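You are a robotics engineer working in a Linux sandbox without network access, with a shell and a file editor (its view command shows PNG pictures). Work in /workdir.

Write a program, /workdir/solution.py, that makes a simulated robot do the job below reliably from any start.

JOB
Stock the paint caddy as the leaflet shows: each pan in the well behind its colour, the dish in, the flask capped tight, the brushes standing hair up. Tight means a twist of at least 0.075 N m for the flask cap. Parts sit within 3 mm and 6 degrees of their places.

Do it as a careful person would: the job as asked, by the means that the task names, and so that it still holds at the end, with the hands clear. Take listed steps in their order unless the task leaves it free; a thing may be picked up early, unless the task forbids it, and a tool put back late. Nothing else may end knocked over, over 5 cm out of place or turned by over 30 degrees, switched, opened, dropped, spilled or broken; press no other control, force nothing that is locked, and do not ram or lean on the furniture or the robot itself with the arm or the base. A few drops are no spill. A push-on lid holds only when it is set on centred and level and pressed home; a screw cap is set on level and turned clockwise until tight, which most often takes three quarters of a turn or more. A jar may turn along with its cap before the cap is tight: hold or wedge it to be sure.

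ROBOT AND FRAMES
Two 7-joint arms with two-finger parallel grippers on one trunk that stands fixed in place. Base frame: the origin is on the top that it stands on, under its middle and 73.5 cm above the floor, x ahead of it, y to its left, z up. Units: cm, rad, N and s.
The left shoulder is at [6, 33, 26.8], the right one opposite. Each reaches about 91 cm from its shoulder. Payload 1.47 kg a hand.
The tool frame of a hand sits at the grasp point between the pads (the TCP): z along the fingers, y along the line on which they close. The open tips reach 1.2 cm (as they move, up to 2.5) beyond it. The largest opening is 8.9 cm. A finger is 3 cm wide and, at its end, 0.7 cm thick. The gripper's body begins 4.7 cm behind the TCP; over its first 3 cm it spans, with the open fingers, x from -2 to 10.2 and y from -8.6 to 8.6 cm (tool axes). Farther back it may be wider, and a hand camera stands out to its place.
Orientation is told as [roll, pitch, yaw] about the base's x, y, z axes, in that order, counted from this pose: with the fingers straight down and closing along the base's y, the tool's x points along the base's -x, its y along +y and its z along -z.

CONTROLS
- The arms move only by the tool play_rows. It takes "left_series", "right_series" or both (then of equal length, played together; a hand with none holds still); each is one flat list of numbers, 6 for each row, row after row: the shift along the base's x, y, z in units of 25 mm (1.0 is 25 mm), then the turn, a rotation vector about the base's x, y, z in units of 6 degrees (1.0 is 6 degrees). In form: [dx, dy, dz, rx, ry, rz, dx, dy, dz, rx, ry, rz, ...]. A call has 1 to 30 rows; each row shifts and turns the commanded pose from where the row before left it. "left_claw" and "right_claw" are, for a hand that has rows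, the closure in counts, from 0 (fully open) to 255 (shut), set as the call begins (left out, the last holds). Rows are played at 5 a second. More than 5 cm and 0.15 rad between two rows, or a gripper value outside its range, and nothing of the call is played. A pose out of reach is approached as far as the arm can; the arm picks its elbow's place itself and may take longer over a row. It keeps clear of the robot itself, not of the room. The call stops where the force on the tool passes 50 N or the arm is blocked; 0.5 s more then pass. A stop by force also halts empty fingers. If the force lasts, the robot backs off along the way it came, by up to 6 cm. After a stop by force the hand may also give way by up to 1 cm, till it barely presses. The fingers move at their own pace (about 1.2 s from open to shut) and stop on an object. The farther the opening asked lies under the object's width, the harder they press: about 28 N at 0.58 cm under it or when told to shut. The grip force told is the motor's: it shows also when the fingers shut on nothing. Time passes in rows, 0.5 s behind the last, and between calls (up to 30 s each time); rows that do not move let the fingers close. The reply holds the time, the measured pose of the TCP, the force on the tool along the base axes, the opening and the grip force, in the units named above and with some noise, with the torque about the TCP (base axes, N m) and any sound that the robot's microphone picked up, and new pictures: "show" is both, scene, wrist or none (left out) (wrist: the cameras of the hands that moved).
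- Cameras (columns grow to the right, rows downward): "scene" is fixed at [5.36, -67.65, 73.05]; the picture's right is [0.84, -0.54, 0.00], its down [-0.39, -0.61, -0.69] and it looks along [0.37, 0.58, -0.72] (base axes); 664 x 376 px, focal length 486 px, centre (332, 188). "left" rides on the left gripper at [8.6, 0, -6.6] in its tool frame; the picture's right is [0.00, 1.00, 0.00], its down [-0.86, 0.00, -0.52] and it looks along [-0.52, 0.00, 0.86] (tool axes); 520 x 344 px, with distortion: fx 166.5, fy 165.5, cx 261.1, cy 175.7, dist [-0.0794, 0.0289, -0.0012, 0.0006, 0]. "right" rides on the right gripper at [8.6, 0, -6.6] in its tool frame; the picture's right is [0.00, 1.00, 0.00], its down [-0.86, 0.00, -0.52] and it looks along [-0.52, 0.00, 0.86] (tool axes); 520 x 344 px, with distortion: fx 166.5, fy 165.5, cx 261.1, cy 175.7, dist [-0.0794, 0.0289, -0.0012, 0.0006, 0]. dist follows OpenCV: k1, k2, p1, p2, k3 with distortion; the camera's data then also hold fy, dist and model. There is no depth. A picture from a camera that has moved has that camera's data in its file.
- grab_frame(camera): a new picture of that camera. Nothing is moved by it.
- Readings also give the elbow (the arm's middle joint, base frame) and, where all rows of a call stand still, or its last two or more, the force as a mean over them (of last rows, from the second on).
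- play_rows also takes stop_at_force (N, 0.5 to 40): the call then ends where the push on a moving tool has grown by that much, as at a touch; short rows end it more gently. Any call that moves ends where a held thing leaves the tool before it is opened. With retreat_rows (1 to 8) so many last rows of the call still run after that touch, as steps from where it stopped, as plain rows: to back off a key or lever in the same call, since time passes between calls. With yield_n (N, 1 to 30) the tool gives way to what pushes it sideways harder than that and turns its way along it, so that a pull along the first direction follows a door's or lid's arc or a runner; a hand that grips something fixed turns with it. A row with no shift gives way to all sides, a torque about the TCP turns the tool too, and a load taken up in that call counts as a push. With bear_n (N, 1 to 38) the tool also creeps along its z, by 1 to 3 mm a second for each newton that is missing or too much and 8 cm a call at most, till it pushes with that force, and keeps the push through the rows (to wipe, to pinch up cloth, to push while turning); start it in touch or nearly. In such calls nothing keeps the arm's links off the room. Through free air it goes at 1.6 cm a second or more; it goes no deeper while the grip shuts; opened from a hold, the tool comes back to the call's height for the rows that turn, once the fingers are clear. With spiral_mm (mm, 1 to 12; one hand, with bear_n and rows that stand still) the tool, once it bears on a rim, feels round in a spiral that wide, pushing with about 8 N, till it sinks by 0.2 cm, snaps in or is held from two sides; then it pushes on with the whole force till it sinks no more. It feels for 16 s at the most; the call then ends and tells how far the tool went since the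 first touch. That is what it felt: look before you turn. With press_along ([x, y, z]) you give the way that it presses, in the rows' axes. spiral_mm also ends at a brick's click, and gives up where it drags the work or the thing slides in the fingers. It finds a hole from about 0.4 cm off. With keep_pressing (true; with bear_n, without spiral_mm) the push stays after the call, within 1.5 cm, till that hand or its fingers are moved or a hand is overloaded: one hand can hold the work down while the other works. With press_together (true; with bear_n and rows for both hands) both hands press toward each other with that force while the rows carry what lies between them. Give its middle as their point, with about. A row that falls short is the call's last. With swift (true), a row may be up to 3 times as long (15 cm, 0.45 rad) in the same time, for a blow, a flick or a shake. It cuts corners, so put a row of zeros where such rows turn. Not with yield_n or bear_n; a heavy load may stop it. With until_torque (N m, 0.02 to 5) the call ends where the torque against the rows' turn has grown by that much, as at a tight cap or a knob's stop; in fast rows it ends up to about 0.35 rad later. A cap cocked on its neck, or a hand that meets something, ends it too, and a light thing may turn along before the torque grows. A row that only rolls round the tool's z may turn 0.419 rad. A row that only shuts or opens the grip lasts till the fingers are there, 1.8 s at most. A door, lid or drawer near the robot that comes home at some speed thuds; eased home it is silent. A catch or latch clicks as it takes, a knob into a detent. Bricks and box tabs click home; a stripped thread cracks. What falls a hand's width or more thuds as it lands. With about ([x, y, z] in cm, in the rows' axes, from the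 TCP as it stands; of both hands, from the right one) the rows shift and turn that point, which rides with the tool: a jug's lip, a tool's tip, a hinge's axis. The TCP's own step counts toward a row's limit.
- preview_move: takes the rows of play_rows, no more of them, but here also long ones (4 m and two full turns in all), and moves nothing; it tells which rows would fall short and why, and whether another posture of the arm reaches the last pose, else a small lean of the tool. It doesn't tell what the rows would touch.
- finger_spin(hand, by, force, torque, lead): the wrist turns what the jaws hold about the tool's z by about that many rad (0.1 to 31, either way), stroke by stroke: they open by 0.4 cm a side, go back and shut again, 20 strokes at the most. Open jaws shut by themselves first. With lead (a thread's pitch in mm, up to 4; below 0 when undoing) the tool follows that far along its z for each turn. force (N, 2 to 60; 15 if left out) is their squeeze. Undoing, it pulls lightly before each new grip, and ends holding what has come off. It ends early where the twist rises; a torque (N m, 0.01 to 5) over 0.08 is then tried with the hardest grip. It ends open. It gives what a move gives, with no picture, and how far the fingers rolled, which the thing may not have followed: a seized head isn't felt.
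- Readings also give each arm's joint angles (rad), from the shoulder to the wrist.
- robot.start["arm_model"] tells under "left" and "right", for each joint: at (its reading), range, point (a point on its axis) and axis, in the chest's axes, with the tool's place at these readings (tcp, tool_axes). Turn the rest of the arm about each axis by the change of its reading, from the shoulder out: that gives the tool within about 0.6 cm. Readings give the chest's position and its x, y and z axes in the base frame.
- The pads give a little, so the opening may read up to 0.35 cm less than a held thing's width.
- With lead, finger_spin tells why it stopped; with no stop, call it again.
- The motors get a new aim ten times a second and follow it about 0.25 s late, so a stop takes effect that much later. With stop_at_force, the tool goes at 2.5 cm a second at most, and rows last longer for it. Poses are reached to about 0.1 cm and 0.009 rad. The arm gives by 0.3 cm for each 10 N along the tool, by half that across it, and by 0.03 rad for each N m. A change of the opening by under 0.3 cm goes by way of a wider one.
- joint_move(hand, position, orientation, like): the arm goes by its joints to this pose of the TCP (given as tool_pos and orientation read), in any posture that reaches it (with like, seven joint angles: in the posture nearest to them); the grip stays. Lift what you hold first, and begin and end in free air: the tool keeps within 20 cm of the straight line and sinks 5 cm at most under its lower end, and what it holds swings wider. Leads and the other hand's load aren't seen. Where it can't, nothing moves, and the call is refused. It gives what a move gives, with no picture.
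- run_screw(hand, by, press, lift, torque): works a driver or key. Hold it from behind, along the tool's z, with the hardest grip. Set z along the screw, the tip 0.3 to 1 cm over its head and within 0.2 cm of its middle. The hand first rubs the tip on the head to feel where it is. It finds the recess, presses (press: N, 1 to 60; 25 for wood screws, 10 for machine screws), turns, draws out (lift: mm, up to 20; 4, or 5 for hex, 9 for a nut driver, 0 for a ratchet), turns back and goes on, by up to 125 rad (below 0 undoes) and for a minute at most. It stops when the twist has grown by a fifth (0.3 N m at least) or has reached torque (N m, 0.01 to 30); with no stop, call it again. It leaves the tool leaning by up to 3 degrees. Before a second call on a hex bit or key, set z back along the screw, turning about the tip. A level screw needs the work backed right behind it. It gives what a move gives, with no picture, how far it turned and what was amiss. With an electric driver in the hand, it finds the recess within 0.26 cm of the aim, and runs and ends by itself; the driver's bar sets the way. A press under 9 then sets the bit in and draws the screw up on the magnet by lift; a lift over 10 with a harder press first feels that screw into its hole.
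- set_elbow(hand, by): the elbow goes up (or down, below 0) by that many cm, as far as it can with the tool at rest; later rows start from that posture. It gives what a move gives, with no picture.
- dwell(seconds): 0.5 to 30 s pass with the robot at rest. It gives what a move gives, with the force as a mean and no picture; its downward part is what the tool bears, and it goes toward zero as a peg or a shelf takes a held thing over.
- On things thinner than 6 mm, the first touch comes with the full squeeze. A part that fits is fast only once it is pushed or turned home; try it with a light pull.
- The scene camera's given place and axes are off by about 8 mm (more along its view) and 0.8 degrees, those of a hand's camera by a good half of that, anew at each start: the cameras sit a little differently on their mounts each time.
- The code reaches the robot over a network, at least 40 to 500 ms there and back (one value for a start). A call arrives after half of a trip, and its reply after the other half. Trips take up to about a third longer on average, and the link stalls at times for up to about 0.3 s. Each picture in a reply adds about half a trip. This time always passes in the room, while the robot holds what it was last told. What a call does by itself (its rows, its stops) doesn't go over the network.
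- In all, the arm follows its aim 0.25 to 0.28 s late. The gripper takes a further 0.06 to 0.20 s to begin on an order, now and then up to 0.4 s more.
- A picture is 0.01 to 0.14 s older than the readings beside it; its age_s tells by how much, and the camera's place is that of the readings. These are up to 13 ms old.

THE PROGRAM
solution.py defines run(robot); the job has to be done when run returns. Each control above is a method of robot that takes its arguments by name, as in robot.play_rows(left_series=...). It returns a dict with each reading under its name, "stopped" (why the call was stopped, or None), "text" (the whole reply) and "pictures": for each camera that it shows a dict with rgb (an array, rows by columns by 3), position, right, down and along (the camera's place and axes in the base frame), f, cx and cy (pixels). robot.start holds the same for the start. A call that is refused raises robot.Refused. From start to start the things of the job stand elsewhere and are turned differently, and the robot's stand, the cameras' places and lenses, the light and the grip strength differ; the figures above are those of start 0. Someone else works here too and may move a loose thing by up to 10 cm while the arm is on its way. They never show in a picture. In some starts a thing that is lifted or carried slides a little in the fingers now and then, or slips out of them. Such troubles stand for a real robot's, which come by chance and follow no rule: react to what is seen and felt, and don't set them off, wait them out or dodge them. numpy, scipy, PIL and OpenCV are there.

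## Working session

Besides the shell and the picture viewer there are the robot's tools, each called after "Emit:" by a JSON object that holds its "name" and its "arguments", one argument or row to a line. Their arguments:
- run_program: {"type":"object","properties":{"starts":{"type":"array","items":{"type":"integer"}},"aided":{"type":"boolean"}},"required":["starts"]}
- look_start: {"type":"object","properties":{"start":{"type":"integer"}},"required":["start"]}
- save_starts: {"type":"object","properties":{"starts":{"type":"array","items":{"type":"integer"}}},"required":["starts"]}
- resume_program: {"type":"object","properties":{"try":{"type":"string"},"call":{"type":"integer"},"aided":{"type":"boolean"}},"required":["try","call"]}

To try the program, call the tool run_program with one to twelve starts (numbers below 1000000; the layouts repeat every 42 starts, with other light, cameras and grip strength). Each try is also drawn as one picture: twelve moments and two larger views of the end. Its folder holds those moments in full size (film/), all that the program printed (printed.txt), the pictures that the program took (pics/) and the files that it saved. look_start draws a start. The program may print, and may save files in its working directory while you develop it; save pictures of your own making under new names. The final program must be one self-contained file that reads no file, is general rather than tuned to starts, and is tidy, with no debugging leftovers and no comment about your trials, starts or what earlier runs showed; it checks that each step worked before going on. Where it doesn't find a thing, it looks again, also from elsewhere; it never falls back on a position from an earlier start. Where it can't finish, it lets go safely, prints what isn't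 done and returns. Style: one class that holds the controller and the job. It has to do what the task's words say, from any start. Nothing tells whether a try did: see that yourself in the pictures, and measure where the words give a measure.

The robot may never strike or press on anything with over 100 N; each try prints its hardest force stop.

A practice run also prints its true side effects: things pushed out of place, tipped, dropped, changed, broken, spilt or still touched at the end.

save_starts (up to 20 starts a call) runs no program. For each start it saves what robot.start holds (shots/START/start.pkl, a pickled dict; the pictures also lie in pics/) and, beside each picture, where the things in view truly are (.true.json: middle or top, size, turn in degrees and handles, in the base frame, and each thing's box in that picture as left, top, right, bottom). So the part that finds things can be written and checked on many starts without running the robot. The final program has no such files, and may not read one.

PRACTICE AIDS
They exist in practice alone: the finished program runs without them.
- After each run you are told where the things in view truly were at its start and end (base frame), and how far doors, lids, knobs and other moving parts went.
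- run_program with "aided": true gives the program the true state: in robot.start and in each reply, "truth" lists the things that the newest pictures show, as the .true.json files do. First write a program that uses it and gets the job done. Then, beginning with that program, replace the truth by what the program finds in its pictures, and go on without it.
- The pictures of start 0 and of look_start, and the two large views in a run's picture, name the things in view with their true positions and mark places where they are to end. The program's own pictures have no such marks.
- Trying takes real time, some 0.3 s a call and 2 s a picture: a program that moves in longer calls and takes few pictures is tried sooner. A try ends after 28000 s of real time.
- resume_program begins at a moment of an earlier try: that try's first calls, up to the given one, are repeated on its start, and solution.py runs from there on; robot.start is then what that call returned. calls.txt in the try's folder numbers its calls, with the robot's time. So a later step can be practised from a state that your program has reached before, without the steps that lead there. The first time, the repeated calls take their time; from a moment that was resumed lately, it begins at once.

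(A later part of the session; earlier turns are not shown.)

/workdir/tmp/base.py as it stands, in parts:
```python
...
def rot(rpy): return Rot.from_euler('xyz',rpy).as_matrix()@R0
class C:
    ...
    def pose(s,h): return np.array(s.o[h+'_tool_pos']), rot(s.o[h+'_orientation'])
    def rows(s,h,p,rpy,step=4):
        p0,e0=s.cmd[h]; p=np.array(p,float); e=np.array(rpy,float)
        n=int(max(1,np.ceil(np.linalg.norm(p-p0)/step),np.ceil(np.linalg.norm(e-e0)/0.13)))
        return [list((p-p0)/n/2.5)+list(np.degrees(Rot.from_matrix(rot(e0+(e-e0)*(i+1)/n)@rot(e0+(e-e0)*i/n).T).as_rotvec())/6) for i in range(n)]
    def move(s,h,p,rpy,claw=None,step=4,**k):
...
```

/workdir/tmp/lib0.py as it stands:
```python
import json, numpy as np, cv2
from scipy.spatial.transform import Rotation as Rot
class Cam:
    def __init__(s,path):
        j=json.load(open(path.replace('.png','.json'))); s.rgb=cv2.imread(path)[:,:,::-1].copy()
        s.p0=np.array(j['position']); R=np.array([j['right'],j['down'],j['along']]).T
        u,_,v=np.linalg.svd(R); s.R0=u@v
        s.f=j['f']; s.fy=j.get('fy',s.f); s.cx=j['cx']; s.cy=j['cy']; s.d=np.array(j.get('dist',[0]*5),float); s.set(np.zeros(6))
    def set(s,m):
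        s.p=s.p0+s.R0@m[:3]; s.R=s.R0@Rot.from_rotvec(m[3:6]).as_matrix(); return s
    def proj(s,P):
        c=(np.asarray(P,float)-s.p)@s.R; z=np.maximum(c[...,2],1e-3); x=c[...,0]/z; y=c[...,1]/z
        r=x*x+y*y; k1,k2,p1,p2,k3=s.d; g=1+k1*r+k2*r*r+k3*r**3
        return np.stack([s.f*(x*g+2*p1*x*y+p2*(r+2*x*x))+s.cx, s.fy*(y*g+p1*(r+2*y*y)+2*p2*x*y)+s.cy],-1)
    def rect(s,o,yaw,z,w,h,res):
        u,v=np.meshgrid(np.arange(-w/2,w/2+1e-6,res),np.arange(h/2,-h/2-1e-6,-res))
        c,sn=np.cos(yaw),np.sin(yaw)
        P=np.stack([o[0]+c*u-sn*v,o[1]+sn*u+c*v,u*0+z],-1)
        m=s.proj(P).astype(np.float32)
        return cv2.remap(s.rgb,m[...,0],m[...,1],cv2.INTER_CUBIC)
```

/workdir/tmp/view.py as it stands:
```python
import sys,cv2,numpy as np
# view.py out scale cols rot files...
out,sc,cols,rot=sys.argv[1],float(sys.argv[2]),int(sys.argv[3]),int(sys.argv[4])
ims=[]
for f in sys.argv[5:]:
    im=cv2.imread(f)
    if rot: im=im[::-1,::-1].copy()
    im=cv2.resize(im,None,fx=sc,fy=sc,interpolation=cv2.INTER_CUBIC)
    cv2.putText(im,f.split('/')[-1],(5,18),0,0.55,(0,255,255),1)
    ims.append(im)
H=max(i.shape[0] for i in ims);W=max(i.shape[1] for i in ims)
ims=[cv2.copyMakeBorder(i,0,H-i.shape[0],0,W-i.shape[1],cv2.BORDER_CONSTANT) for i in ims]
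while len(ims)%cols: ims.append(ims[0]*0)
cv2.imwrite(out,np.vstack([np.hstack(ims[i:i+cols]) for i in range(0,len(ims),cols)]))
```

```bash
cd /workdir; head -c 7500 runs/006_start0/printed.txt | grep -v '^left_\|^chest' | cut -c1-900; P=runs/006_start0/pics; ls $P | grep png | tr '\n' ' '; python3 tmp/view.py tmp/a.png 1.3 3 1 $(ls $P/*right.png | tail -n 9)
```

```text
l [40. 25. 25.] [0. 0. 0.] err [-0.11 -0.01 -0.02] [-0.002  0.     0.   ] q [ 0.31 -0.43 -0.07  2.39 -0.03  1.18 -2.88] w 8.86 0.1 F [-0.4, 0.0, 0.1]  2.2
r [ 34. -20.  16.] [0.  0.  0.3] err [-0.08  0.08  0.03] [-0.002 -0.001  0.002] q [-0.6  -0.83  0.96  2.64  0.72  1.17  2.68] w 8.88 0.1 F [-0.8, 0.3, -0.5]  4.3
r [30. -3. 12.] [0.  0.3 0. ] err [ 0.31 -1.6   0.35] [ 0.002 -0.029  0.032] q [-0.94 -1.1   1.41  2.26  1.09  1.66  3.06] w 8.88 0.1 F [-0.6, 0.3, 0.0]  6.2
r [30. -3. 12.] [0.  0.3 0. ] err [ 0.33 -1.64  0.38] [ 0.004 -0.029  0.032] q [-0.94 -1.1   1.41  2.26  1.09  1.66  3.06] w 8.88 0.0 F [0.1, 0.7, 0.1]  8.2
r [30.03 -3.   12.  ] [0.  0.3 0. ] err [ 0.34 -1.53  0.37] [ 0.004 -0.031  0.032] q [-0.94 -1.1   1.41  2.26  1.09  1.66  3.06] w 8.88 0.1 F [0.7, -0.4, 0.1]  9.4
r [30.06 -3.   12.  ] [0.  0.3 0. ] err [ 0.42 -1.61  0.28] [ 0.004 -0.031  0.032] q [-0.94 -1.1   1.41  2.26  1.09  1.66  3.05] w 8.88 0.1 F [-0.3, 0.1, 0.3]  10.3
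r [30.09 -3.   12.  ] [0.  0.3 0. ] err [ 0.38 -1.61  0.28] [ 0.004 -0.031  0.032] q [-0.94 -1.1   1.41  2.26  1.09  1.66  3.05] w 8.88 0.0 F [-0.1, -0.2, 0.9]  11.2
r [30.12 -3.   12.  ] [0.  0.3 0. ] err [ 0.35 -1.61  0.28] [ 0.004 -0.031  0.032] q [-0.94 -1.1   1.41  2.26  1.09  1.66  3.05] w 8.88 0.0 F [0.2, -0.3, 0.2]  12.1
r [30.09 -2.97 12.  ] [0.  0.3 0. ] err [ 0.38 -1.64  0.28] [ 0.004 -0.031  0.032] q [-0.94 -1.1   1.41  2.26  1.09  1.66  3.05] w 8.88 0.1 F [0.3, -0.3, 0.1]  13.0
r [30.06 -2.94 12.  ] [0.  0.3 0. ] err [ 0.46 -1.57  0.27] [ 0.004 -0.029  0.032] q [-0.95 -1.1   1.41  2.25  1.09  1.66  3.06] w 8.88 0.0 F [-0.1, 0.5, -0.4]  14.0
r [30.03 -2.91 12.  ] [0.  0.3 0. ] err [ 0.39 -1.55  0.26] [ 0.004 -0.031  0.032] q [-0.94 -1.1   1.41  2.26  1.09  1.66  3.06] w 8.88 0.1 F [-0.2, -0.2, 0.0]  14.9
r [26.  0. 10.] [0.  0.3 1. ] err [ 0.45 -1.56  0.26] [ 0.021 -0.011  0.025] q [-0.76 -1.02  1.54  2.22  0.9   1.47  2.39] w 8.88 0.0 F [-1.0, -0.6, -0.6]  17.3
r [22.  0. 10.] [0.  0.1 2. ] err [ 0.4  -1.6   0.28] [0.032 0.007 0.026] q [-0.29 -0.8   1.39  2.53  0.87  1.04  1.57] w 8.88 0.0 F [0.9, -0.4, -0.2]  20.0
r [22. -3. 10.] [0.  0.4 3. ] err [ 0.46 -1.46  0.31] [0.002 0.028 0.033] q [ 0.08 -0.82  1.32  2.77  0.7   0.69  0.86] w 8.88 0.0 F [-0.1, -1.2, 0.1]  22.9
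r [22. -6. 10.] [0. 0. 4.] err [ 0.47 -1.48  0.26] [-0.012  0.025  0.026] q [ 0.23 -0.46  0.8   2.75  0.48  0.81 -0.26] w 8.88 0.1 F [-0.1, 0.2, -0.6]  25.7
r [25. -7. 12.] [0.  0.3 4.7] err [ 0.42 -1.47  0.3 ] [-0.03  -0.003  0.031] q [ 0.48 -0.54  0.38  2.88  0.64  0.66 -1.25] w 8.88 0.0 F [-0.2, -0.3, 0.8]  28.0
r [ 34.2 -27.6  12. ] [0.   0.   1.61] err [ 0.36 -1.45  0.23] [ 0.026 -0.004  0.021] q [-0.68 -0.67  0.83  2.79  0.64  0.95  1.14] w 4.77 0.0 F [0.2, 0.2, 0.3]  33.8
r [ 34.2 -27.6   6. ] [0.   0.   1.61] err [ 0.39 -1.61  0.27] [ 0.026 -0.003  0.024] q [-0.77 -0.46  1.01  2.84  0.7   0.66  1.13] w 4.77 0.0 F [-0.1, 0.4, -0.7]  35.0
r [ 34.2 -27.6   3.2] [0.   0.   1.61] err [ 0.37 -1.55  0.24] [ 0.026 -0.004  0.024] q [-0.86 -0.3   1.13  2.86  0.66  0.49  1.16] w 4.77 0.1 F [0.0, -0.1, 0.0]  36.4
r [ 34.2 -27.6   3.2] [0.   0.   1.61] err [ 0.36 -1.56  0.25] [ 0.026 -0.006  0.024] q [-0.86 -0.3   1.12  2.86  0.66  0.49  1.16] w 3.18 28.1 F [0.0, 1.1, 0.5]  38.2
r [ 34.2 -27.6   8. ] [0.   0.   1.61] err [ 0.26 -1.53  0.27] [ 0.025 -0.006  0.024] q [-0.71 -0.55  0.94  2.84  0.69  0.77  1.13] w 3.18 27.9 F [0.0, -0.5, 0.9]  39.6
t: 39.6
right_tool_pos: [34.46, -29.13, 8.27]
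right_orientation: [-0.007, -0.025, 1.63]
right_wrist_force: [0.0, -0.5, 0.9]
right_moment: [0.03, -0.01, 0.01]
right_gripper_width: 3.18
right_grip_force: 27.9
right_joint angles: [-0.714, -0.548, 0.941, 2.836, 0.689, 0.77, 1.129]
right_elbow: [-0.82, -21.64, 53.72]
right joints allow a turn about the tool's z of: [2.269, -5.411]
{'stopped': None, 'text': 'right hand would fall short: row 1 (row 1: joint 2, 4 at its end (1 is at the shoulder); short by 9.5 cm and 0.0 rad; no clear posture reaches the last pose from here; it does with the tool turned by [-0.524, -0.035, 0.0] rad about the base axes)', 'right hand would fall short': 'row 1 (row 1: joint 2, 4 at its end (1 is at the shoulder); short by 9.5 cm and 0.0 rad; no clear posture reaches the last pose from here; it does with the tool turned by [-0.524, -0.035, 0.0] rad about the base axes)', 'truth': [{'name': 'paint caddy', 'centre': [25.7, -3.6, 1.4], 'size': [27.0, 15.0, 2.8], 'yaw': 103.0, 'tilt': 0, 'foot_top_z': [0.0, 2.8]}, {'name': 'yellow paint pan', 'centre': [34.4, -27.5, 5.5], 'size': [2.0, 3.2, 1.4], 'yaw': -86.0, 'tilt': 0, 'foot_top_z': [4.8, 6.3]}, {'name': 'orange paint pan', 'centre': [15.5, -26.5, 0.7], 'size': [2.0, 3.2, 1.4], 'yaw': -84
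{'stopped': None, 'text': 'every row is in reach', 'every row is in reach': '', 'truth': [{'name': 'paint caddy', 'centre': [25.7, -3.6, 1.4], 'size': [27.0, 15.0, 2.8], 'yaw': 103.0, 'tilt': 0, 'foot_top_z': [0.0, 2.8]}, {'name': 'yellow paint pan', 'centre': [34.4, -27.5, 5.5], 'size': [2.0, 3.2, 1.4], 'yaw': -86.0, 'tilt': 0, 'foot_top_z': [4.8, 6.3]}, {'name': 'orange paint pan', 'centre': [15.5, -26.5, 0.7], 'size': [2.0, 3.2, 1.4], 'yaw': -84.0, 'tilt': 0, 'foot_top_z': [0.0, 1.5]}, {'name': 'red paint pan', 'centre': [45.5, -18.6, 0.7], 'size': [2.0, 3.2, 1.4], 'yaw': -44.0, 'tilt
000_left.png 000_right.png 000_scene.png 005_right.png 007_right.png 018_right.png 020_right.png 023_right.png 025_right.png 028_right.png 032_right.png 034_right.png 036_right.png 039_right.png 
```

View /workdir/tmp/a.png

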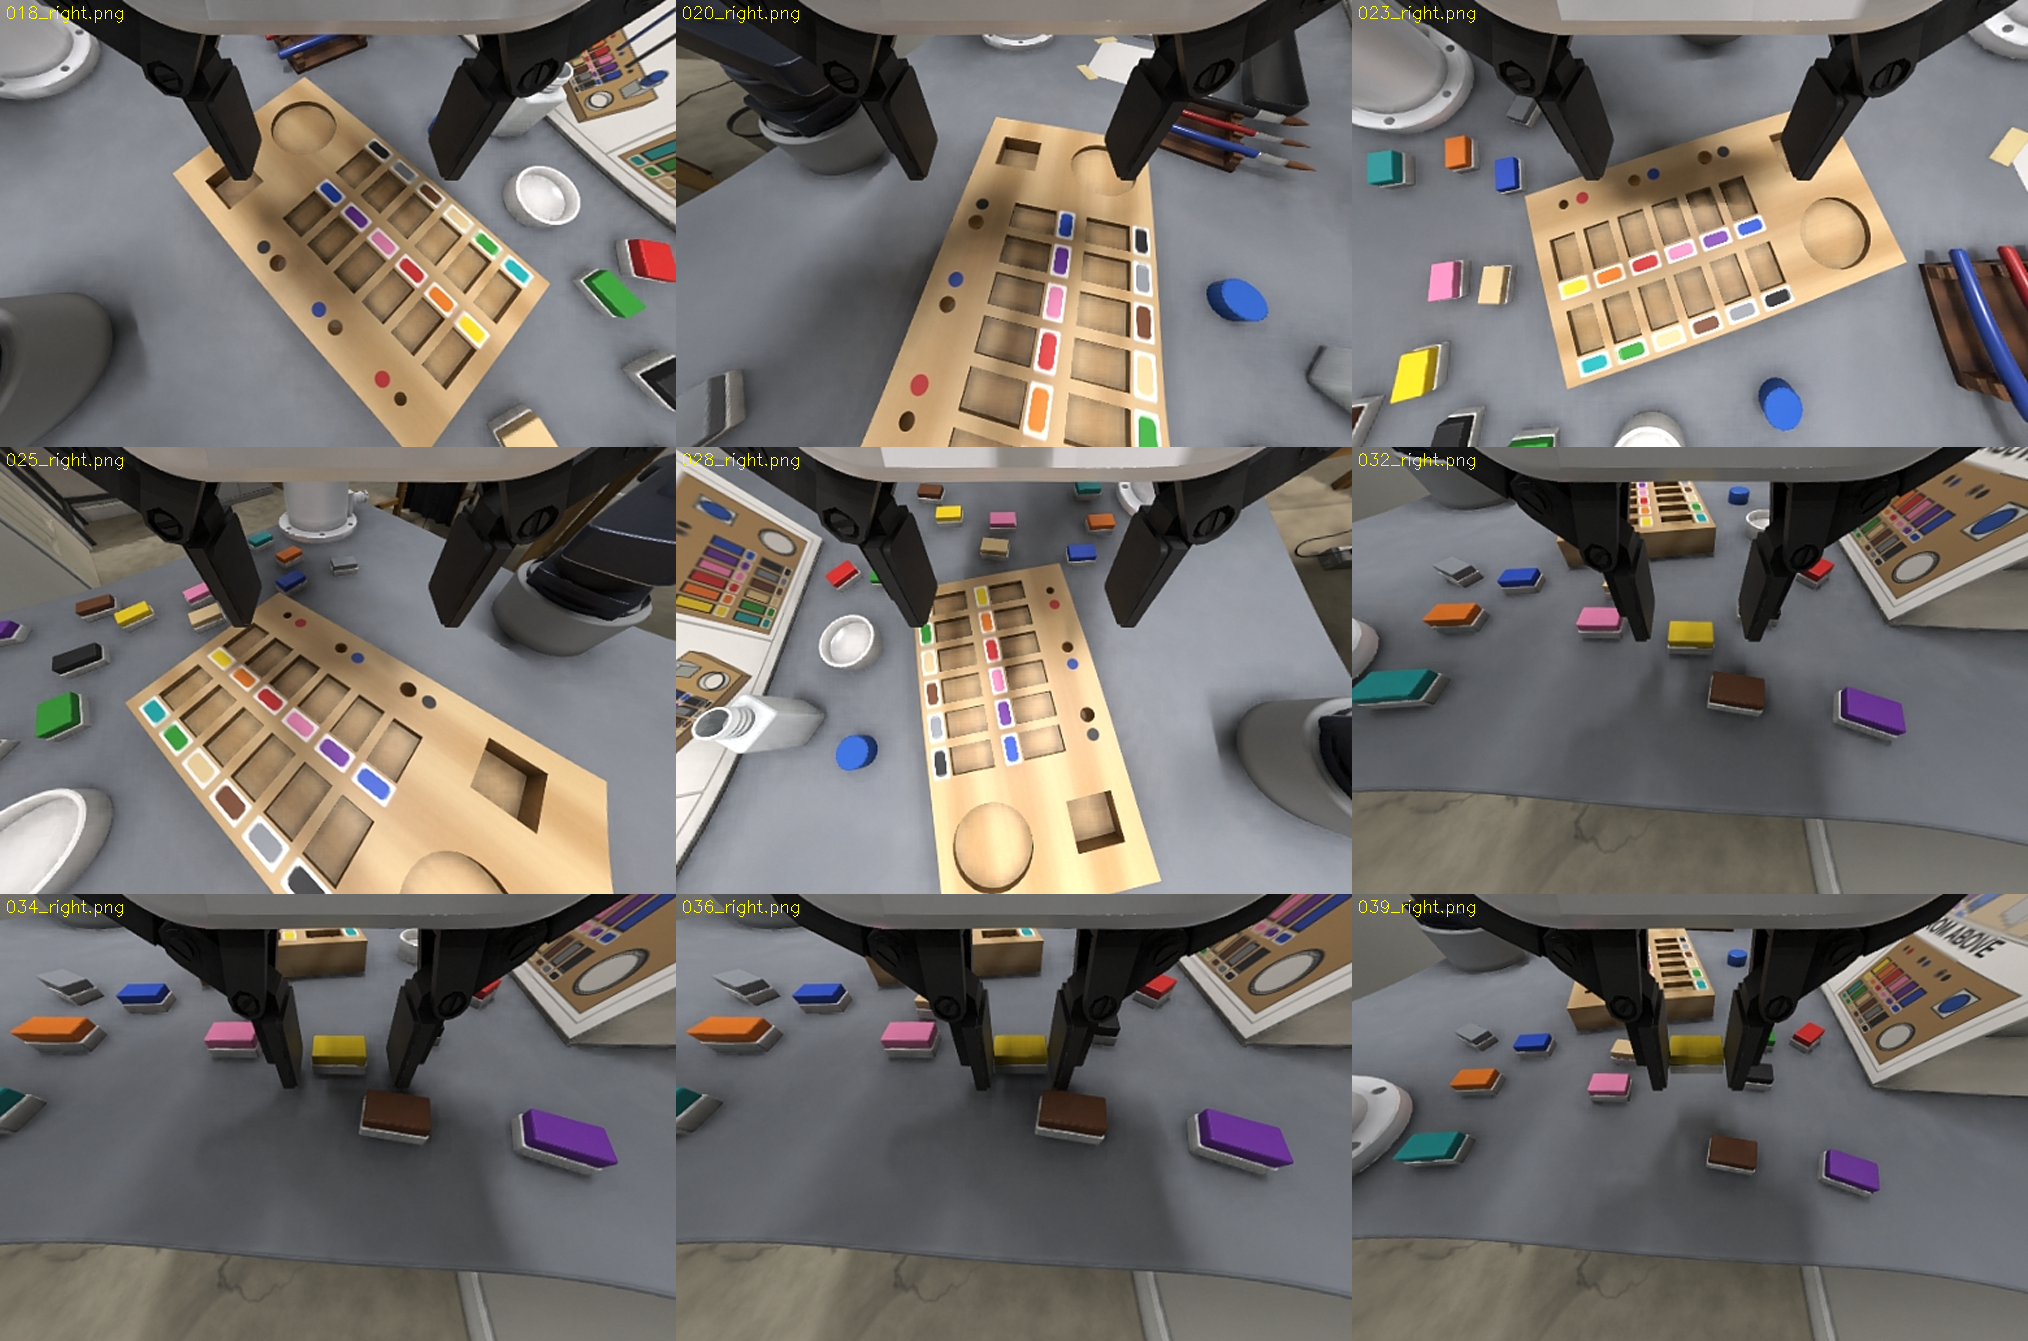

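```bash
cd /workdir; cat > tmp/ba.py <<'E'
import sys,glob; sys.path.insert(0,'tmp')
from lib0 import *
from scipy.optimize import least_squares
np.set_printoptions(suppress=True,linewidth=200)
names='yellow orange red pink purple blue teal green beige brown grey black'.split()
col=dict(yellow=(215,185,30),orange=(205,105,35),red=(175,40,42),pink=(205,115,150),purple=(100,48,135),blue=(40,65,160),teal=(35,135,130),green=(45,130,45),beige=(195,165,115),brown=(90,52,35),grey=(115,117,120),black=(35,35,36))
F=[(-11.2+2.8*(i%6),-0.9 if i<6 else -6.5,n,'L') for i,n in enumerate(names)]+[(-8.9,5.7,'red','D'),(-2.9,5.7,'blue','D'),(3.1,5.7,'black','D'),(-10.5,5.7,.4,'H'),(-4.5,5.7,.5,'H'),(1.5,5.7,.6,'H')]
res=0.05
def tmpl(f,sig):
    u,v=np.meshgrid(np.arange(-40,41)*res,np.arange(-40,41)*res); t=np.zeros((81,81,3),np.float32)+(180,145,100)
    if f[3]=='L':
        t[(abs(u)<1.17)&(abs(v)<.67)]=(215,210,200); t[(abs(u)<.97)&(abs(v)<.47)]=col[f[2]]; w,h=25,15
    elif f[3]=='D': t[np.hypot(u,v)<.5]=col[f[2]]; w=h=16
    else: t[np.hypot(u,v)<f[2]]=(60,40,20); w=h=17
    t=cv2.GaussianBlur(t.astype(np.float32),(0,0),sig/res)
    return t[40-h:41+h,40-w:41+w]
def W(c,q): return np.array([c[0]+np.cos(c[2])*q[0]-np.sin(c[2])*q[1],c[1]+np.sin(c[2])*q[0]+np.cos(c[2])*q[1],2.8])
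def meas(cam,c,reach):
    out=[]
    for i,f in enumerate(F):
        P=W(c,f); uv=cam.proj(P)
        if not(12<uv[0]<508 and 12<uv[1]<332): continue
        t=tmpl(f,0.8*np.linalg.norm(P-cam.p)/166); k=int(reach/res)
        im=cam.rect(P,c[2],2.8,(t.shape[1]-1+2*k)*res,(t.shape[0]-1+2*k)*res,res).astype(np.float32)
        r=cv2.matchTemplate(im,t,cv2.TM_CCOEFF_NORMED); y,x=np.unravel_index(r.argmax(),r.shape)
        if min(x,y)==0 or max(x,y)==2*k or r.max()<0.8: continue
        dx=.5*(r[y,x-1]-r[y,x+1])/(r[y,x-1]-2*r[y,x]+r[y,x+1]); dy=.5*(r[y-1,x]-r[y+1,x])/(r[y-1,x]-2*r[y,x]+r[y+1,x])
        out.append((i,cam.proj(W(c,(f[0]+(x+dx-k)*res,f[1]-(y+dy-k)*res))),r.max()))
    return out
for files in ([f'runs/005_start0/pics/{n:03d}_left.png' for n in (14,16,18,21,23,28,32)],[f'runs/006_start0/pics/{n:03d}_right.png' for n in (5,7,18,20,23,25,28)]):
    cams=[Cam(f) for f in files]
    x=np.r_[25.7,-3.6,np.radians(103),np.zeros(6)]
    for reach in (1.0,.4,.3):
        M=[meas(c.set(x[3:9]),x,reach) for c in cams]
        def r(x,pr=True):
            o=[]
            for c,m in zip(cams,M):
                c.set(x[3:9])
                for i,uv,s in m: o.append(c.proj(W(x,np.array(F[i][:2])+(x[9+2*i:11+2*i] if len(x)>9 else 0)))-uv)
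            return np.r_[np.ravel(o),x[3:6]*0.1,x[9:]*1] if pr else np.array(o)
        x=least_squares(r,x,loss='soft_l1',f_scale=.3).x
        print(reach,[len(m) for m in M],x.round(4),np.degrees(x[2]).round(2),'rms',r(x,False).std(0).round(3))
    R=r(x,False); k=0
    for m in M:
        print('  ',R[k:k+len(m)].mean(0).round(2),R[k:k+len(m)].std(0).round(2),np.round([a[2] for a in m],2)); k+=len(m)
    x2=least_squares(r,np.r_[x,np.zeros(36)],loss='soft_l1',f_scale=.3).x
    print(x2[:9].round(4),r(x2,False).std(0).round(3)); print(x2[9:].reshape(-1,2).T.round(3))
    np.save('tmp/m_'+files[0].split('_')[-1][:-4]+'.npy',x)
E
python3 tmp/ba.py
```

```text
1.0 [16, 13, 12, 13, 11, 0, 6] [ 25.5036 -12.5785   1.7938  -8.9454  -0.5486  -0.27    -0.0041  -0.0031  -0.0024] 102.78 rms [0.244 0.313]
0.4 [16, 13, 15, 14, 13, 0, 5] [ 25.5133 -11.9968   1.7939  -8.3662  -0.5367  -0.2715  -0.0039  -0.0029  -0.0024] 102.78 rms [0.24  0.303]
0.3 [16, 13, 15, 14, 13, 0, 6] [ 25.5029 -12.3812   1.7938  -8.7492  -0.5428  -0.2708  -0.0037  -0.003   -0.0024] 102.78 rms [0.238 0.307]
   [-0.04 -0.15] [0.18 0.39] [0.85 0.82 0.84 0.84 0.85 0.92 0.9  0.91 0.87 0.91 0.96 0.93 0.92 0.98 0.96 0.89]
   [ 0.07 -0.25] [0.19 0.32] [0.85 0.82 0.85 0.84 0.87 0.9  0.91 0.97 0.94 0.91 0.98 0.97 0.87]
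   [ 0.21 -0.1 ] [0.2  0.12] [0.88 0.83 0.87 0.81 0.86 0.9  0.91 0.81 0.89 0.97 0.93 0.98 0.99 0.98 0.95]
   [-0.01  0.12] [0.15 0.2 ] [0.87 0.82 0.87 0.88 0.87 0.9  0.89 0.87 0.97 0.95 0.98 0.98 0.98 0.98]
   [-0.23  0.06] [0.19 0.12] [0.83 0.87 0.88 0.89 0.88 0.89 0.82 0.97 0.94 0.98 0.99 0.97 0.98]
   [nan nan] [nan nan] []
   [0.13 0.4 ] [0.26 0.06] [0.89 0.88 0.8  0.88 0.81 0.89]
[ 25.5444 -10.6885   1.7938  -7.0402  -0.5135  -0.2428  -0.0042  -0.004   -0.0024] [0.182 0.196]
[[-0.006 -0.005 -0.019 -0.013  0.003  0.004  0.017  0.003  0.002  0.009  0.009  0.001 -0.018  0.001  0.008  0.004 -0.001  0.001]
 [ 0.001  0.007  0.012  0.007  0.016  0.016  0.029  0.027  0.027  0.018  0.018  0.016 -0.028 -0.032 -0.042 -0.024 -0.03  -0.039]]
1.0 [16, 16, 18, 14, 18, 14, 13] [25.6458 -3.5423  1.7937  0.4429  0.3112  0.4204 -0.0086  0.0057 -0.0006] 102.77 rms [0.168 0.161]
0.4 [14, 14, 15, 13, 16, 14, 13] [25.6484 -3.5409  1.7936  0.4422  0.3057  0.4188 -0.0089  0.0057 -0.0005] 102.77 rms [0.172 0.153]
0.3 [14, 14, 15, 13, 16, 14, 13] [25.6484 -3.5409  1.7936  0.4423  0.3058  0.4189 -0.0089  0.0057 -0.0006] 102.77 rms [0.172 0.153]
   [ 0.   -0.04] [0.16 0.11] [0.86 0.85 0.88 0.92 0.89 0.9  0.85 0.89 0.95 0.94 0.96 0.97 0.96 0.92]
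   [-0.04  0.03] [0.15 0.11] [0.86 0.85 0.87 0.92 0.89 0.9  0.85 0.89 0.95 0.94 0.96 0.98 0.96 0.92]
   [-0.09  0.01] [0.15 0.15] [0.88 0.84 0.85 0.83 0.86 0.93 0.91 0.82 0.9  0.96 0.87 0.91 0.97 0.91 0.88]
   [0.17 0.06] [0.12 0.17] [0.86 0.86 0.8  0.82 0.92 0.86 0.92 0.96 0.94 0.94 0.94 0.96 0.93]
   [-0.04 -0.1 ] [0.09 0.2 ] [0.87 0.86 0.87 0.89 0.91 0.93 0.93 0.93 0.89 0.93 0.94 0.92 0.82 0.97 0.94 0.85]
   [-0.14  0.06] [0.11 0.12] [0.84 0.83 0.9  0.9  0.89 0.8  0.9  0.85 0.95 0.91 0.97 0.98 0.98 0.97]
   [0.18 0.  ] [0.12 0.11] [0.81 0.84 0.87 0.93 0.92 0.83 0.93 0.92 0.91 0.96 0.98 0.96 0.95]
[25.6419 -3.5324  1.7932  0.4248  0.2917  0.4716 -0.0091  0.0065 -0.    ] [0.136 0.101]
[[ 0.025  0.001 -0.006 -0.    -0.007 -0.013  0.034  0.008 -0.001  0.008 -0.006 -0.029  0.001 -0.005 -0.012  0.025 -0.012 -0.009]
 [ 0.009  0.007  0.01   0.     0.013  0.015  0.03   0.026  0.02   0.024  0.019  0.023 -0.033 -0.035 -0.036 -0.031 -0.026 -0.034]]/workdir/tmp/ba.py:45: RuntimeWarning: Mean of empty slice.
  print('  ',R[k:k+len(m)].mean(0).round(2),R[k:k+len(m)].std(0).round(2),np.round([a[2] for a in m],2)); k+=len(m)
numpy/_core/_methods.py:136: RuntimeWarning: invalid value encountered in divide
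  ret = um.true_divide(
numpy/_core/_methods.py:222: RuntimeWarning: Degrees of freedom <= 0 for slice
  ret = _var(a, axis=axis, dtype=dtype, out=out, ddof=ddof,
numpy/_core/_methods.py:180: RuntimeWarning: invalid value encountered in divide
  arrmean = um.true_divide(arrmean, div, out=arrmean,
numpy/_core/_methods.py:211: RuntimeWarning: invalid value encountered in divide
  ret = um.true_divide(
```

```bash
cd /workdir; cat > tmp/r2.py <<'E'
import sys; sys.path.insert(0,'tmp')
from lib0 import *
from scipy.ndimage import map_coordinates, gaussian_filter1d
np.set_printoptions(suppress=True,linewidth=200)
x=np.load('tmp/m_right.npy')
def W(q,z=2.8):
    q=np.asarray(q,float);c,s=np.cos(x[2]),np.sin(x[2]); return np.stack([x[0]+c*q[...,0]-s*q[...,1],x[1]+s*q[...,0]+c*q[...,1],q[...,0]*0+z],-1)
cams=[Cam(f'runs/006_start0/pics/{n:03d}_right.png').set(x[3:9]) for n in (7,18,20,23,25,28)]
def edge(c,p,n,L,R=0.3):
    p=np.array(p,float);n=np.array(n,float);t=np.array([-n[1],n[0]]); s=np.arange(-R,R,.01)
    Q=p+s[:,None,None]*n+np.linspace(-L,L,25)[None,:,None]*t
    uv=c.proj(W(Q))
    if uv.min()<2 or uv[...,0].max()>517 or uv[...,1].max()>341: return None
    g=np.stack([map_coordinates(c.rgb[...,k].astype(float),[uv[...,1],uv[...,0]],order=3).mean(1) for k in range(3)],-1)
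    if g.max()<70: return None
    d=np.linalg.norm(np.gradient(g,axis=0),axis=1); i=d.argmax()
    if d[i]<1.5 or i in(0,len(d)-1): return None
    return (p+s[i]*n)@np.abs(n)
def rep(name,p,n,L,far=True):
    o=[]
    for c in cams:
        e=W(np.array(p)+n)-W(p); v=W(p)-c.p
        if far and e@v/abs(v[2])<0.3: continue
        r=edge(c,p,n,L)
        if r is not None:o.append(r)
    print(name,np.round(o,2),np.round(np.median(o),3) if o else '')
for i in (0,2,5):
  for y in (1.6,-4):
    X=-11.2+2.8*i
    print('well',X,y)
    rep(' -x',(X-1.05,y),(-1,0),1);rep(' +x',(X+1.05,y),(1,0),1);rep(' +y',(X,y+1.65),(0,1),.7);rep(' -y',(X,y-1.6),(0,-1),.7)
for n,p,d,L in [('x-',(-13.5,3),(-1,0),2),('x+',(13.5,0),(1,0),2),('y+',(-3,7.5),(0,1),2),('y-',(7,-7.5),(0,-1),2),('fl x-',(7.25,4),(-1,0),1),('fl x+',(10.75,4),(1,0),1),('fl y+',(9,5.75),(0,1),1),('fl y-',(9,2.25),(0,-1),1),('d x-',(6.15,-3.6),(-1,0),.3),('d x+',(11.85,-3.6),(1,0),.3),('d y+',(9,-.75),(0,1),.3),('d y-',(9,-6.45),(0,-1),.3)]:
    rep(n,p,d,L,False)
ims=[]
for n,(u,v) in ((34,(260,222)),(34,(215,176)),(34,(86,150)),(36,(256,222)),(28,(476,132)),(23,(474,58)),(25,(462,138)),(23,(385,132)),(23,(385,122))):
    im=cv2.imread(f'runs/006_start0/pics/{n:03d}_right.png')
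    ims.append(cv2.resize(cv2.getRectSubPix(im,(100,70),(u,v))[::-1,::-1],None,fx=6,fy=6,interpolation=cv2.INTER_CUBIC))
cv2.imwrite('tmp/a.png',np.vstack([np.hstack(ims[i:i+3]) for i in (0,3)]))
E
python3 tmp/r2.py
```

```text
well -11.2 1.6
 -x [-12.25 -12.23 -12.26 -12.23 -12.24] -12.24
 +x [] 
 +y [3.19] 3.19
 -y [] 
well -11.2 -4
 -x [-12.25 -12.24 -12.24 -12.22 -12.23] -12.24
 +x [] 
 +y [] 
 -y [-5.68 -5.64] -5.66
well -5.6 1.6
 -x [-6.65 -6.64 -6.63] -6.64
 +x [] 
 +y [3.21] 3.21
 -y [] 
well -5.6 -4
 -x [-6.66 -6.65 -6.63] -6.65
 +x [] 
 +y [] 
 -y [-5.67 -5.64 -5.68] -5.67
well 2.8000000000000007 1.6
 -x [] 
 +x [3.84 3.83 3.85] 3.84
 +y [3.21] 3.21
 -y [] 
well 2.8000000000000007 -4
 -x [] 
 +x [3.83 3.84 3.84] 3.84
 +y [] 
 -y [-5.66 -5.87 -5.67] -5.67
x- [-13.51 -13.48 -13.51 -13.48 -13.5 ] -13.5
x+ [13.52 13.52 13.5 ] 13.52
y+ [7.49 7.5  7.48 7.49 7.47 7.51] 7.49
y- [-7.51 -7.51 -7.56 -7.51 -7.51] -7.51
fl x- [7.35 7.33 7.32 7.32] 7.325
fl x+ [10.86 10.86 10.87 10.85 10.84] 10.86
fl y+ [5.85 5.86 5.82 5.85 5.83 5.85] 5.85
fl y- [2.33 2.32 2.3  2.31 2.34] 2.32
d x- [6.24 6.24 6.21 6.22 6.24] 6.24
d x+ [12.02 11.96 11.95 11.96] 11.96
d y+ [-0.64 -0.62 -0.64 -0.64 -0.66 -0.64] -0.64
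d y- [-6.37 -6.37 -6.48 -6.36 -6.36] -6.37
```

View /workdir/tmp/a.png

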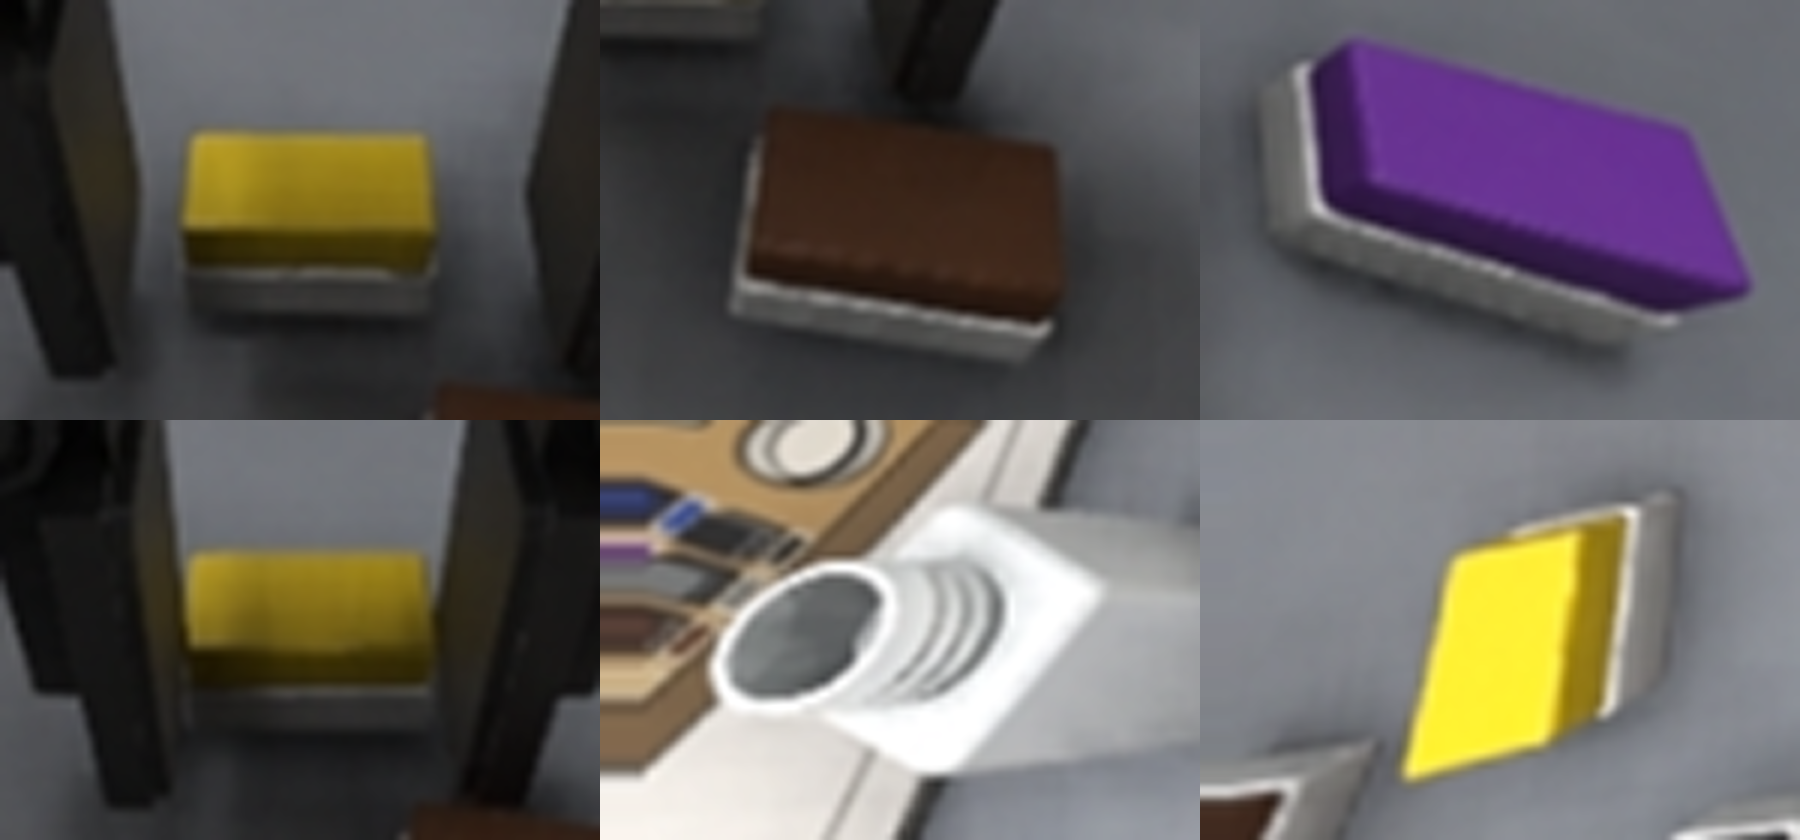

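```bash
cd /workdir; cat tmp/base.py > solution.py; cat >> solution.py <<'E'
def run(robot):
    c=C(robot)
    h='left'
    c.move(h,[36,5,20],[0,0,1.0])
    c.rep=lambda h: print((c.pose(h)[0]-c.cmd[h][0]).round(2),c.o[h+'_orientation'],c.o[h+'_joint angles'])
    for d in ([.02,0,0],[0,.02,0],[0,0,-.04]):
        print(d)
        for i in range(9): c.move(h,c.cmd[h][0]+d,c.cmd[h][1])
    print('still')
    for i in range(3): c.move(h,c.cmd[h][0],c.cmd[h][1])
    print('down')
    for i in range(6): c.move(h,c.cmd[h][0]+[0,0,-.5],c.cmd[h][1])
    del c.rep
    h='right'
    o=robot.joint_move(hand=h,position=[30,-55,20],orientation=[0,0,2.4]); c.o=o; c.cmd[h]=(np.array([30,-55,20.]),np.array([0,0,2.4])); c.rep(h)
    # reach near the base
    def prev(h,pts):
        sv=c.cmd[h]; rows=[]
        for p,e in pts:
            rows.append(list((np.array(p)-c.cmd[h][0])/2.5)+list(np.degrees(Rot.from_matrix(rot(e)@rot(c.cmd[h][1]).T).as_rotvec())/6)); c.cmd[h]=(np.array(p,float),np.array(e,float))
        c.cmd[h]=sv
        return robot.preview_move(**{h+'_series':[float(x) for r in rows for x in r]})['text']
    az=-0.74
    for z in (3,5.3,10):
      for dy in (0,1.57,-1.57,2.7):
        y=az+np.pi+dy
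        pts=[([30,-55,15],[0,0,y])]+[([6+r*np.cos(az),-33+r*np.sin(az),z],[0,0,y]) for r in (30,26,24,22,20,18,16,14,12)]
        print(z,dy,prev(h,pts)[:330])
    h='left'
    for y in (0,1.57,3.0):
        pts=[([30,0,15],[0,0,y])]+[([20,yy,5.3],[0,0,y]) for yy in (-10,-15,-20,-24,-28,-32,-36,-40)]
        print(y,prev(h,pts)[:330])
E
```

```text
(no output)
```

Emit:
{"name": "run_program", "arguments": {
  "starts": [5]
}}

```text
start 5: the program ran to its end; ended at 58 s after 53 calls; force stops 0; side effects: none; picture: runs/007_start5/film.png
truly, at the start (base frame, cm): paint caddy middle [23.3, -33.5, 1.4], turned -85.0 degrees; yellow paint pan middle [34.0, -57.0, 0.7], turned -68.0 degrees; orange paint pan middle [10.5, -56.5, 0.7], turned -27.0 degrees; red paint pan middle [42.3, -52.4, 0.7], turned -76.0 degrees; pink paint pan middle [16.7, -50.7, 0.7], turned -98.0 degrees; purple paint pan middle [44.5, -60.5, 0.7], turned -69.0 degrees; blue paint pan middle [8.7, -43.8, 0.7], turned 4.0 degrees; teal paint pan middle [15.5, -58.8, 0.7], turned -55.0 degrees; green paint pan middle [39.2, -57.6, 0.7], turned -145.0 degrees; beige paint pan middle [27.0, -56.3, 0.7], turned -88.0 degrees; brown paint pan middle [39.1, -64.5, 0.7], turned -111.0 degrees; grey paint pan middle [10.2, -50.6, 0.7], turned -58.0 degrees; black paint pan middle [36.4, -51.6, 0.7], turned -77.0 degrees; mixing dish middle [41.1, -44.2, 0.9], turned -61.0 degrees; square water flask middle [36.3, -31.2, 3.1], turned -155.0 degrees; thin red brush middle [34.1, -11.2, 1.7], turned -88.0 degrees
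truly, at the end (base frame, cm): paint caddy middle [23.3, -33.5, 1.4], turned -85.0 degrees; yellow paint pan middle [34.0, -57.0, 0.7], turned -68.0 degrees; orange paint pan middle [10.5, -56.5, 0.7], turned -27.0 degrees; red paint pan middle [42.3, -52.4, 0.7], turned -76.0 degrees; pink paint pan middle [16.7, -50.7, 0.7], turned -98.0 degrees; purple paint pan middle [44.5, -60.5, 0.7], turned -69.0 degrees; blue paint pan middle [8.7, -43.8, 0.7], turned 4.0 degrees; teal paint pan middle [15.5, -58.8, 0.7], turned -55.0 degrees; green paint pan middle [39.2, -57.6, 0.7], turned -145.0 degrees; beige paint pan middle [27.0, -56.3, 0.7], turned -88.0 degrees; brown paint pan middle [39.1, -64.5, 0.7], turned -111.0 degrees; grey paint pan middle [10.2, -50.6, 0.7], turned -58.0 degrees; black paint pan middle [36.4, -51.6, 0.7], turned -77.0 degrees; mixing dish middle [41.1, -44.2, 0.9], turned -61.0 degrees; square water flask middle [36.3, -31.2, 3.1], turned -155.0 degrees; thin red brush middle [34.1, -11.2, 1.7], turned -88.0 degrees
r posture reaches the last pose from here)
3 2.7 right hand would fall short: row 7, 8, 9, 10 (row 7: the arm would meet the robot's body; short by 0.5 cm and 0.0 rad; no clear posture reaches the last pose from here; it does with the tool turned by [0.209, 0.489, 0.0] rad about the base axes)
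5.3 0 right hand would fall short: row 8, 9, 10 (row 8: joint 4 at its end (1 is at the shoulder); short by 1.4 cm and 0.0 rad; no clear posture reaches the last pose from here; it does with the tool turned by [-0.017, 0.262, 0.0] rad about the base axes)
5.3 1.57 right hand would fall short: row 8, 9, 10 (row 8: joint 4 at its end (1 is at the shoulder); short by 1.5 cm and 0.0 rad; no clear posture reaches the last pose from here)
5.3 -1.57 right hand would fall short: row 8, 9, 10 (row 8: joint 4 at its end (1 is at the shoulder); short by 1.5 cm and 0.0 rad; no clear posture reaches the last pose from here)
5.3 2.7 right hand would fall short: row 8, 9, 10 (row 8: joint 4 at its end (1 is at the shoulder); short by 1.6 cm and 0.0 rad; no clear posture reaches the last pose from here; it does with the tool turned by [-0.192, 0.489, 0.0] rad about the base axes)
10 0 right hand would fall short: row 10 (row 10: joint 2, 4 at its end (1 is at the shoulder); short by 1.9 cm and 0.0 rad; another posture of the arm reaches the last pose)
10 1.57 right hand would fall short: row 9, 10 (row 9: the arm would meet the robot's body; short by 1.9 cm and 0.0 rad; no clear posture reaches the last pose from here)
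10 -1.57 right hand would fall short: row 9, 10 (row 9: the arm would meet the robot's body; short by 1.9 cm and 0.0 rad; no clear posture reaches the last pose from here)
10 2.7 right hand would fall short: row 9, 10 (row 9: the arm would meet the robot's body; short by 2.4 cm and 0.0 rad; no clear posture reaches the last pose from here; it does with the tool turned by [-0.192, 0.489, 0.0] rad about the base axes)
0 left hand would fall short: row 6, 7, 8, 9 (row 6: the arm would meet the robot's body; short by 1.5 cm and 0.0 rad; no clear posture reaches the last pose from here)
1.57 left hand would fall short: row 7, 8, 9 (row 7: the arm would meet the robot's body; short by 3.9 cm and 0.0 rad; no clear posture reaches the last pose from here)
3.0 left hand would fall short: row 9 (row 9: the arm is stretched; short by 2.0 cm and 0.0 rad; no clear posture reaches the last pose from here; it does with the tool turned by [-0.524, 0.07, 0.0] rad about the base axes)
```

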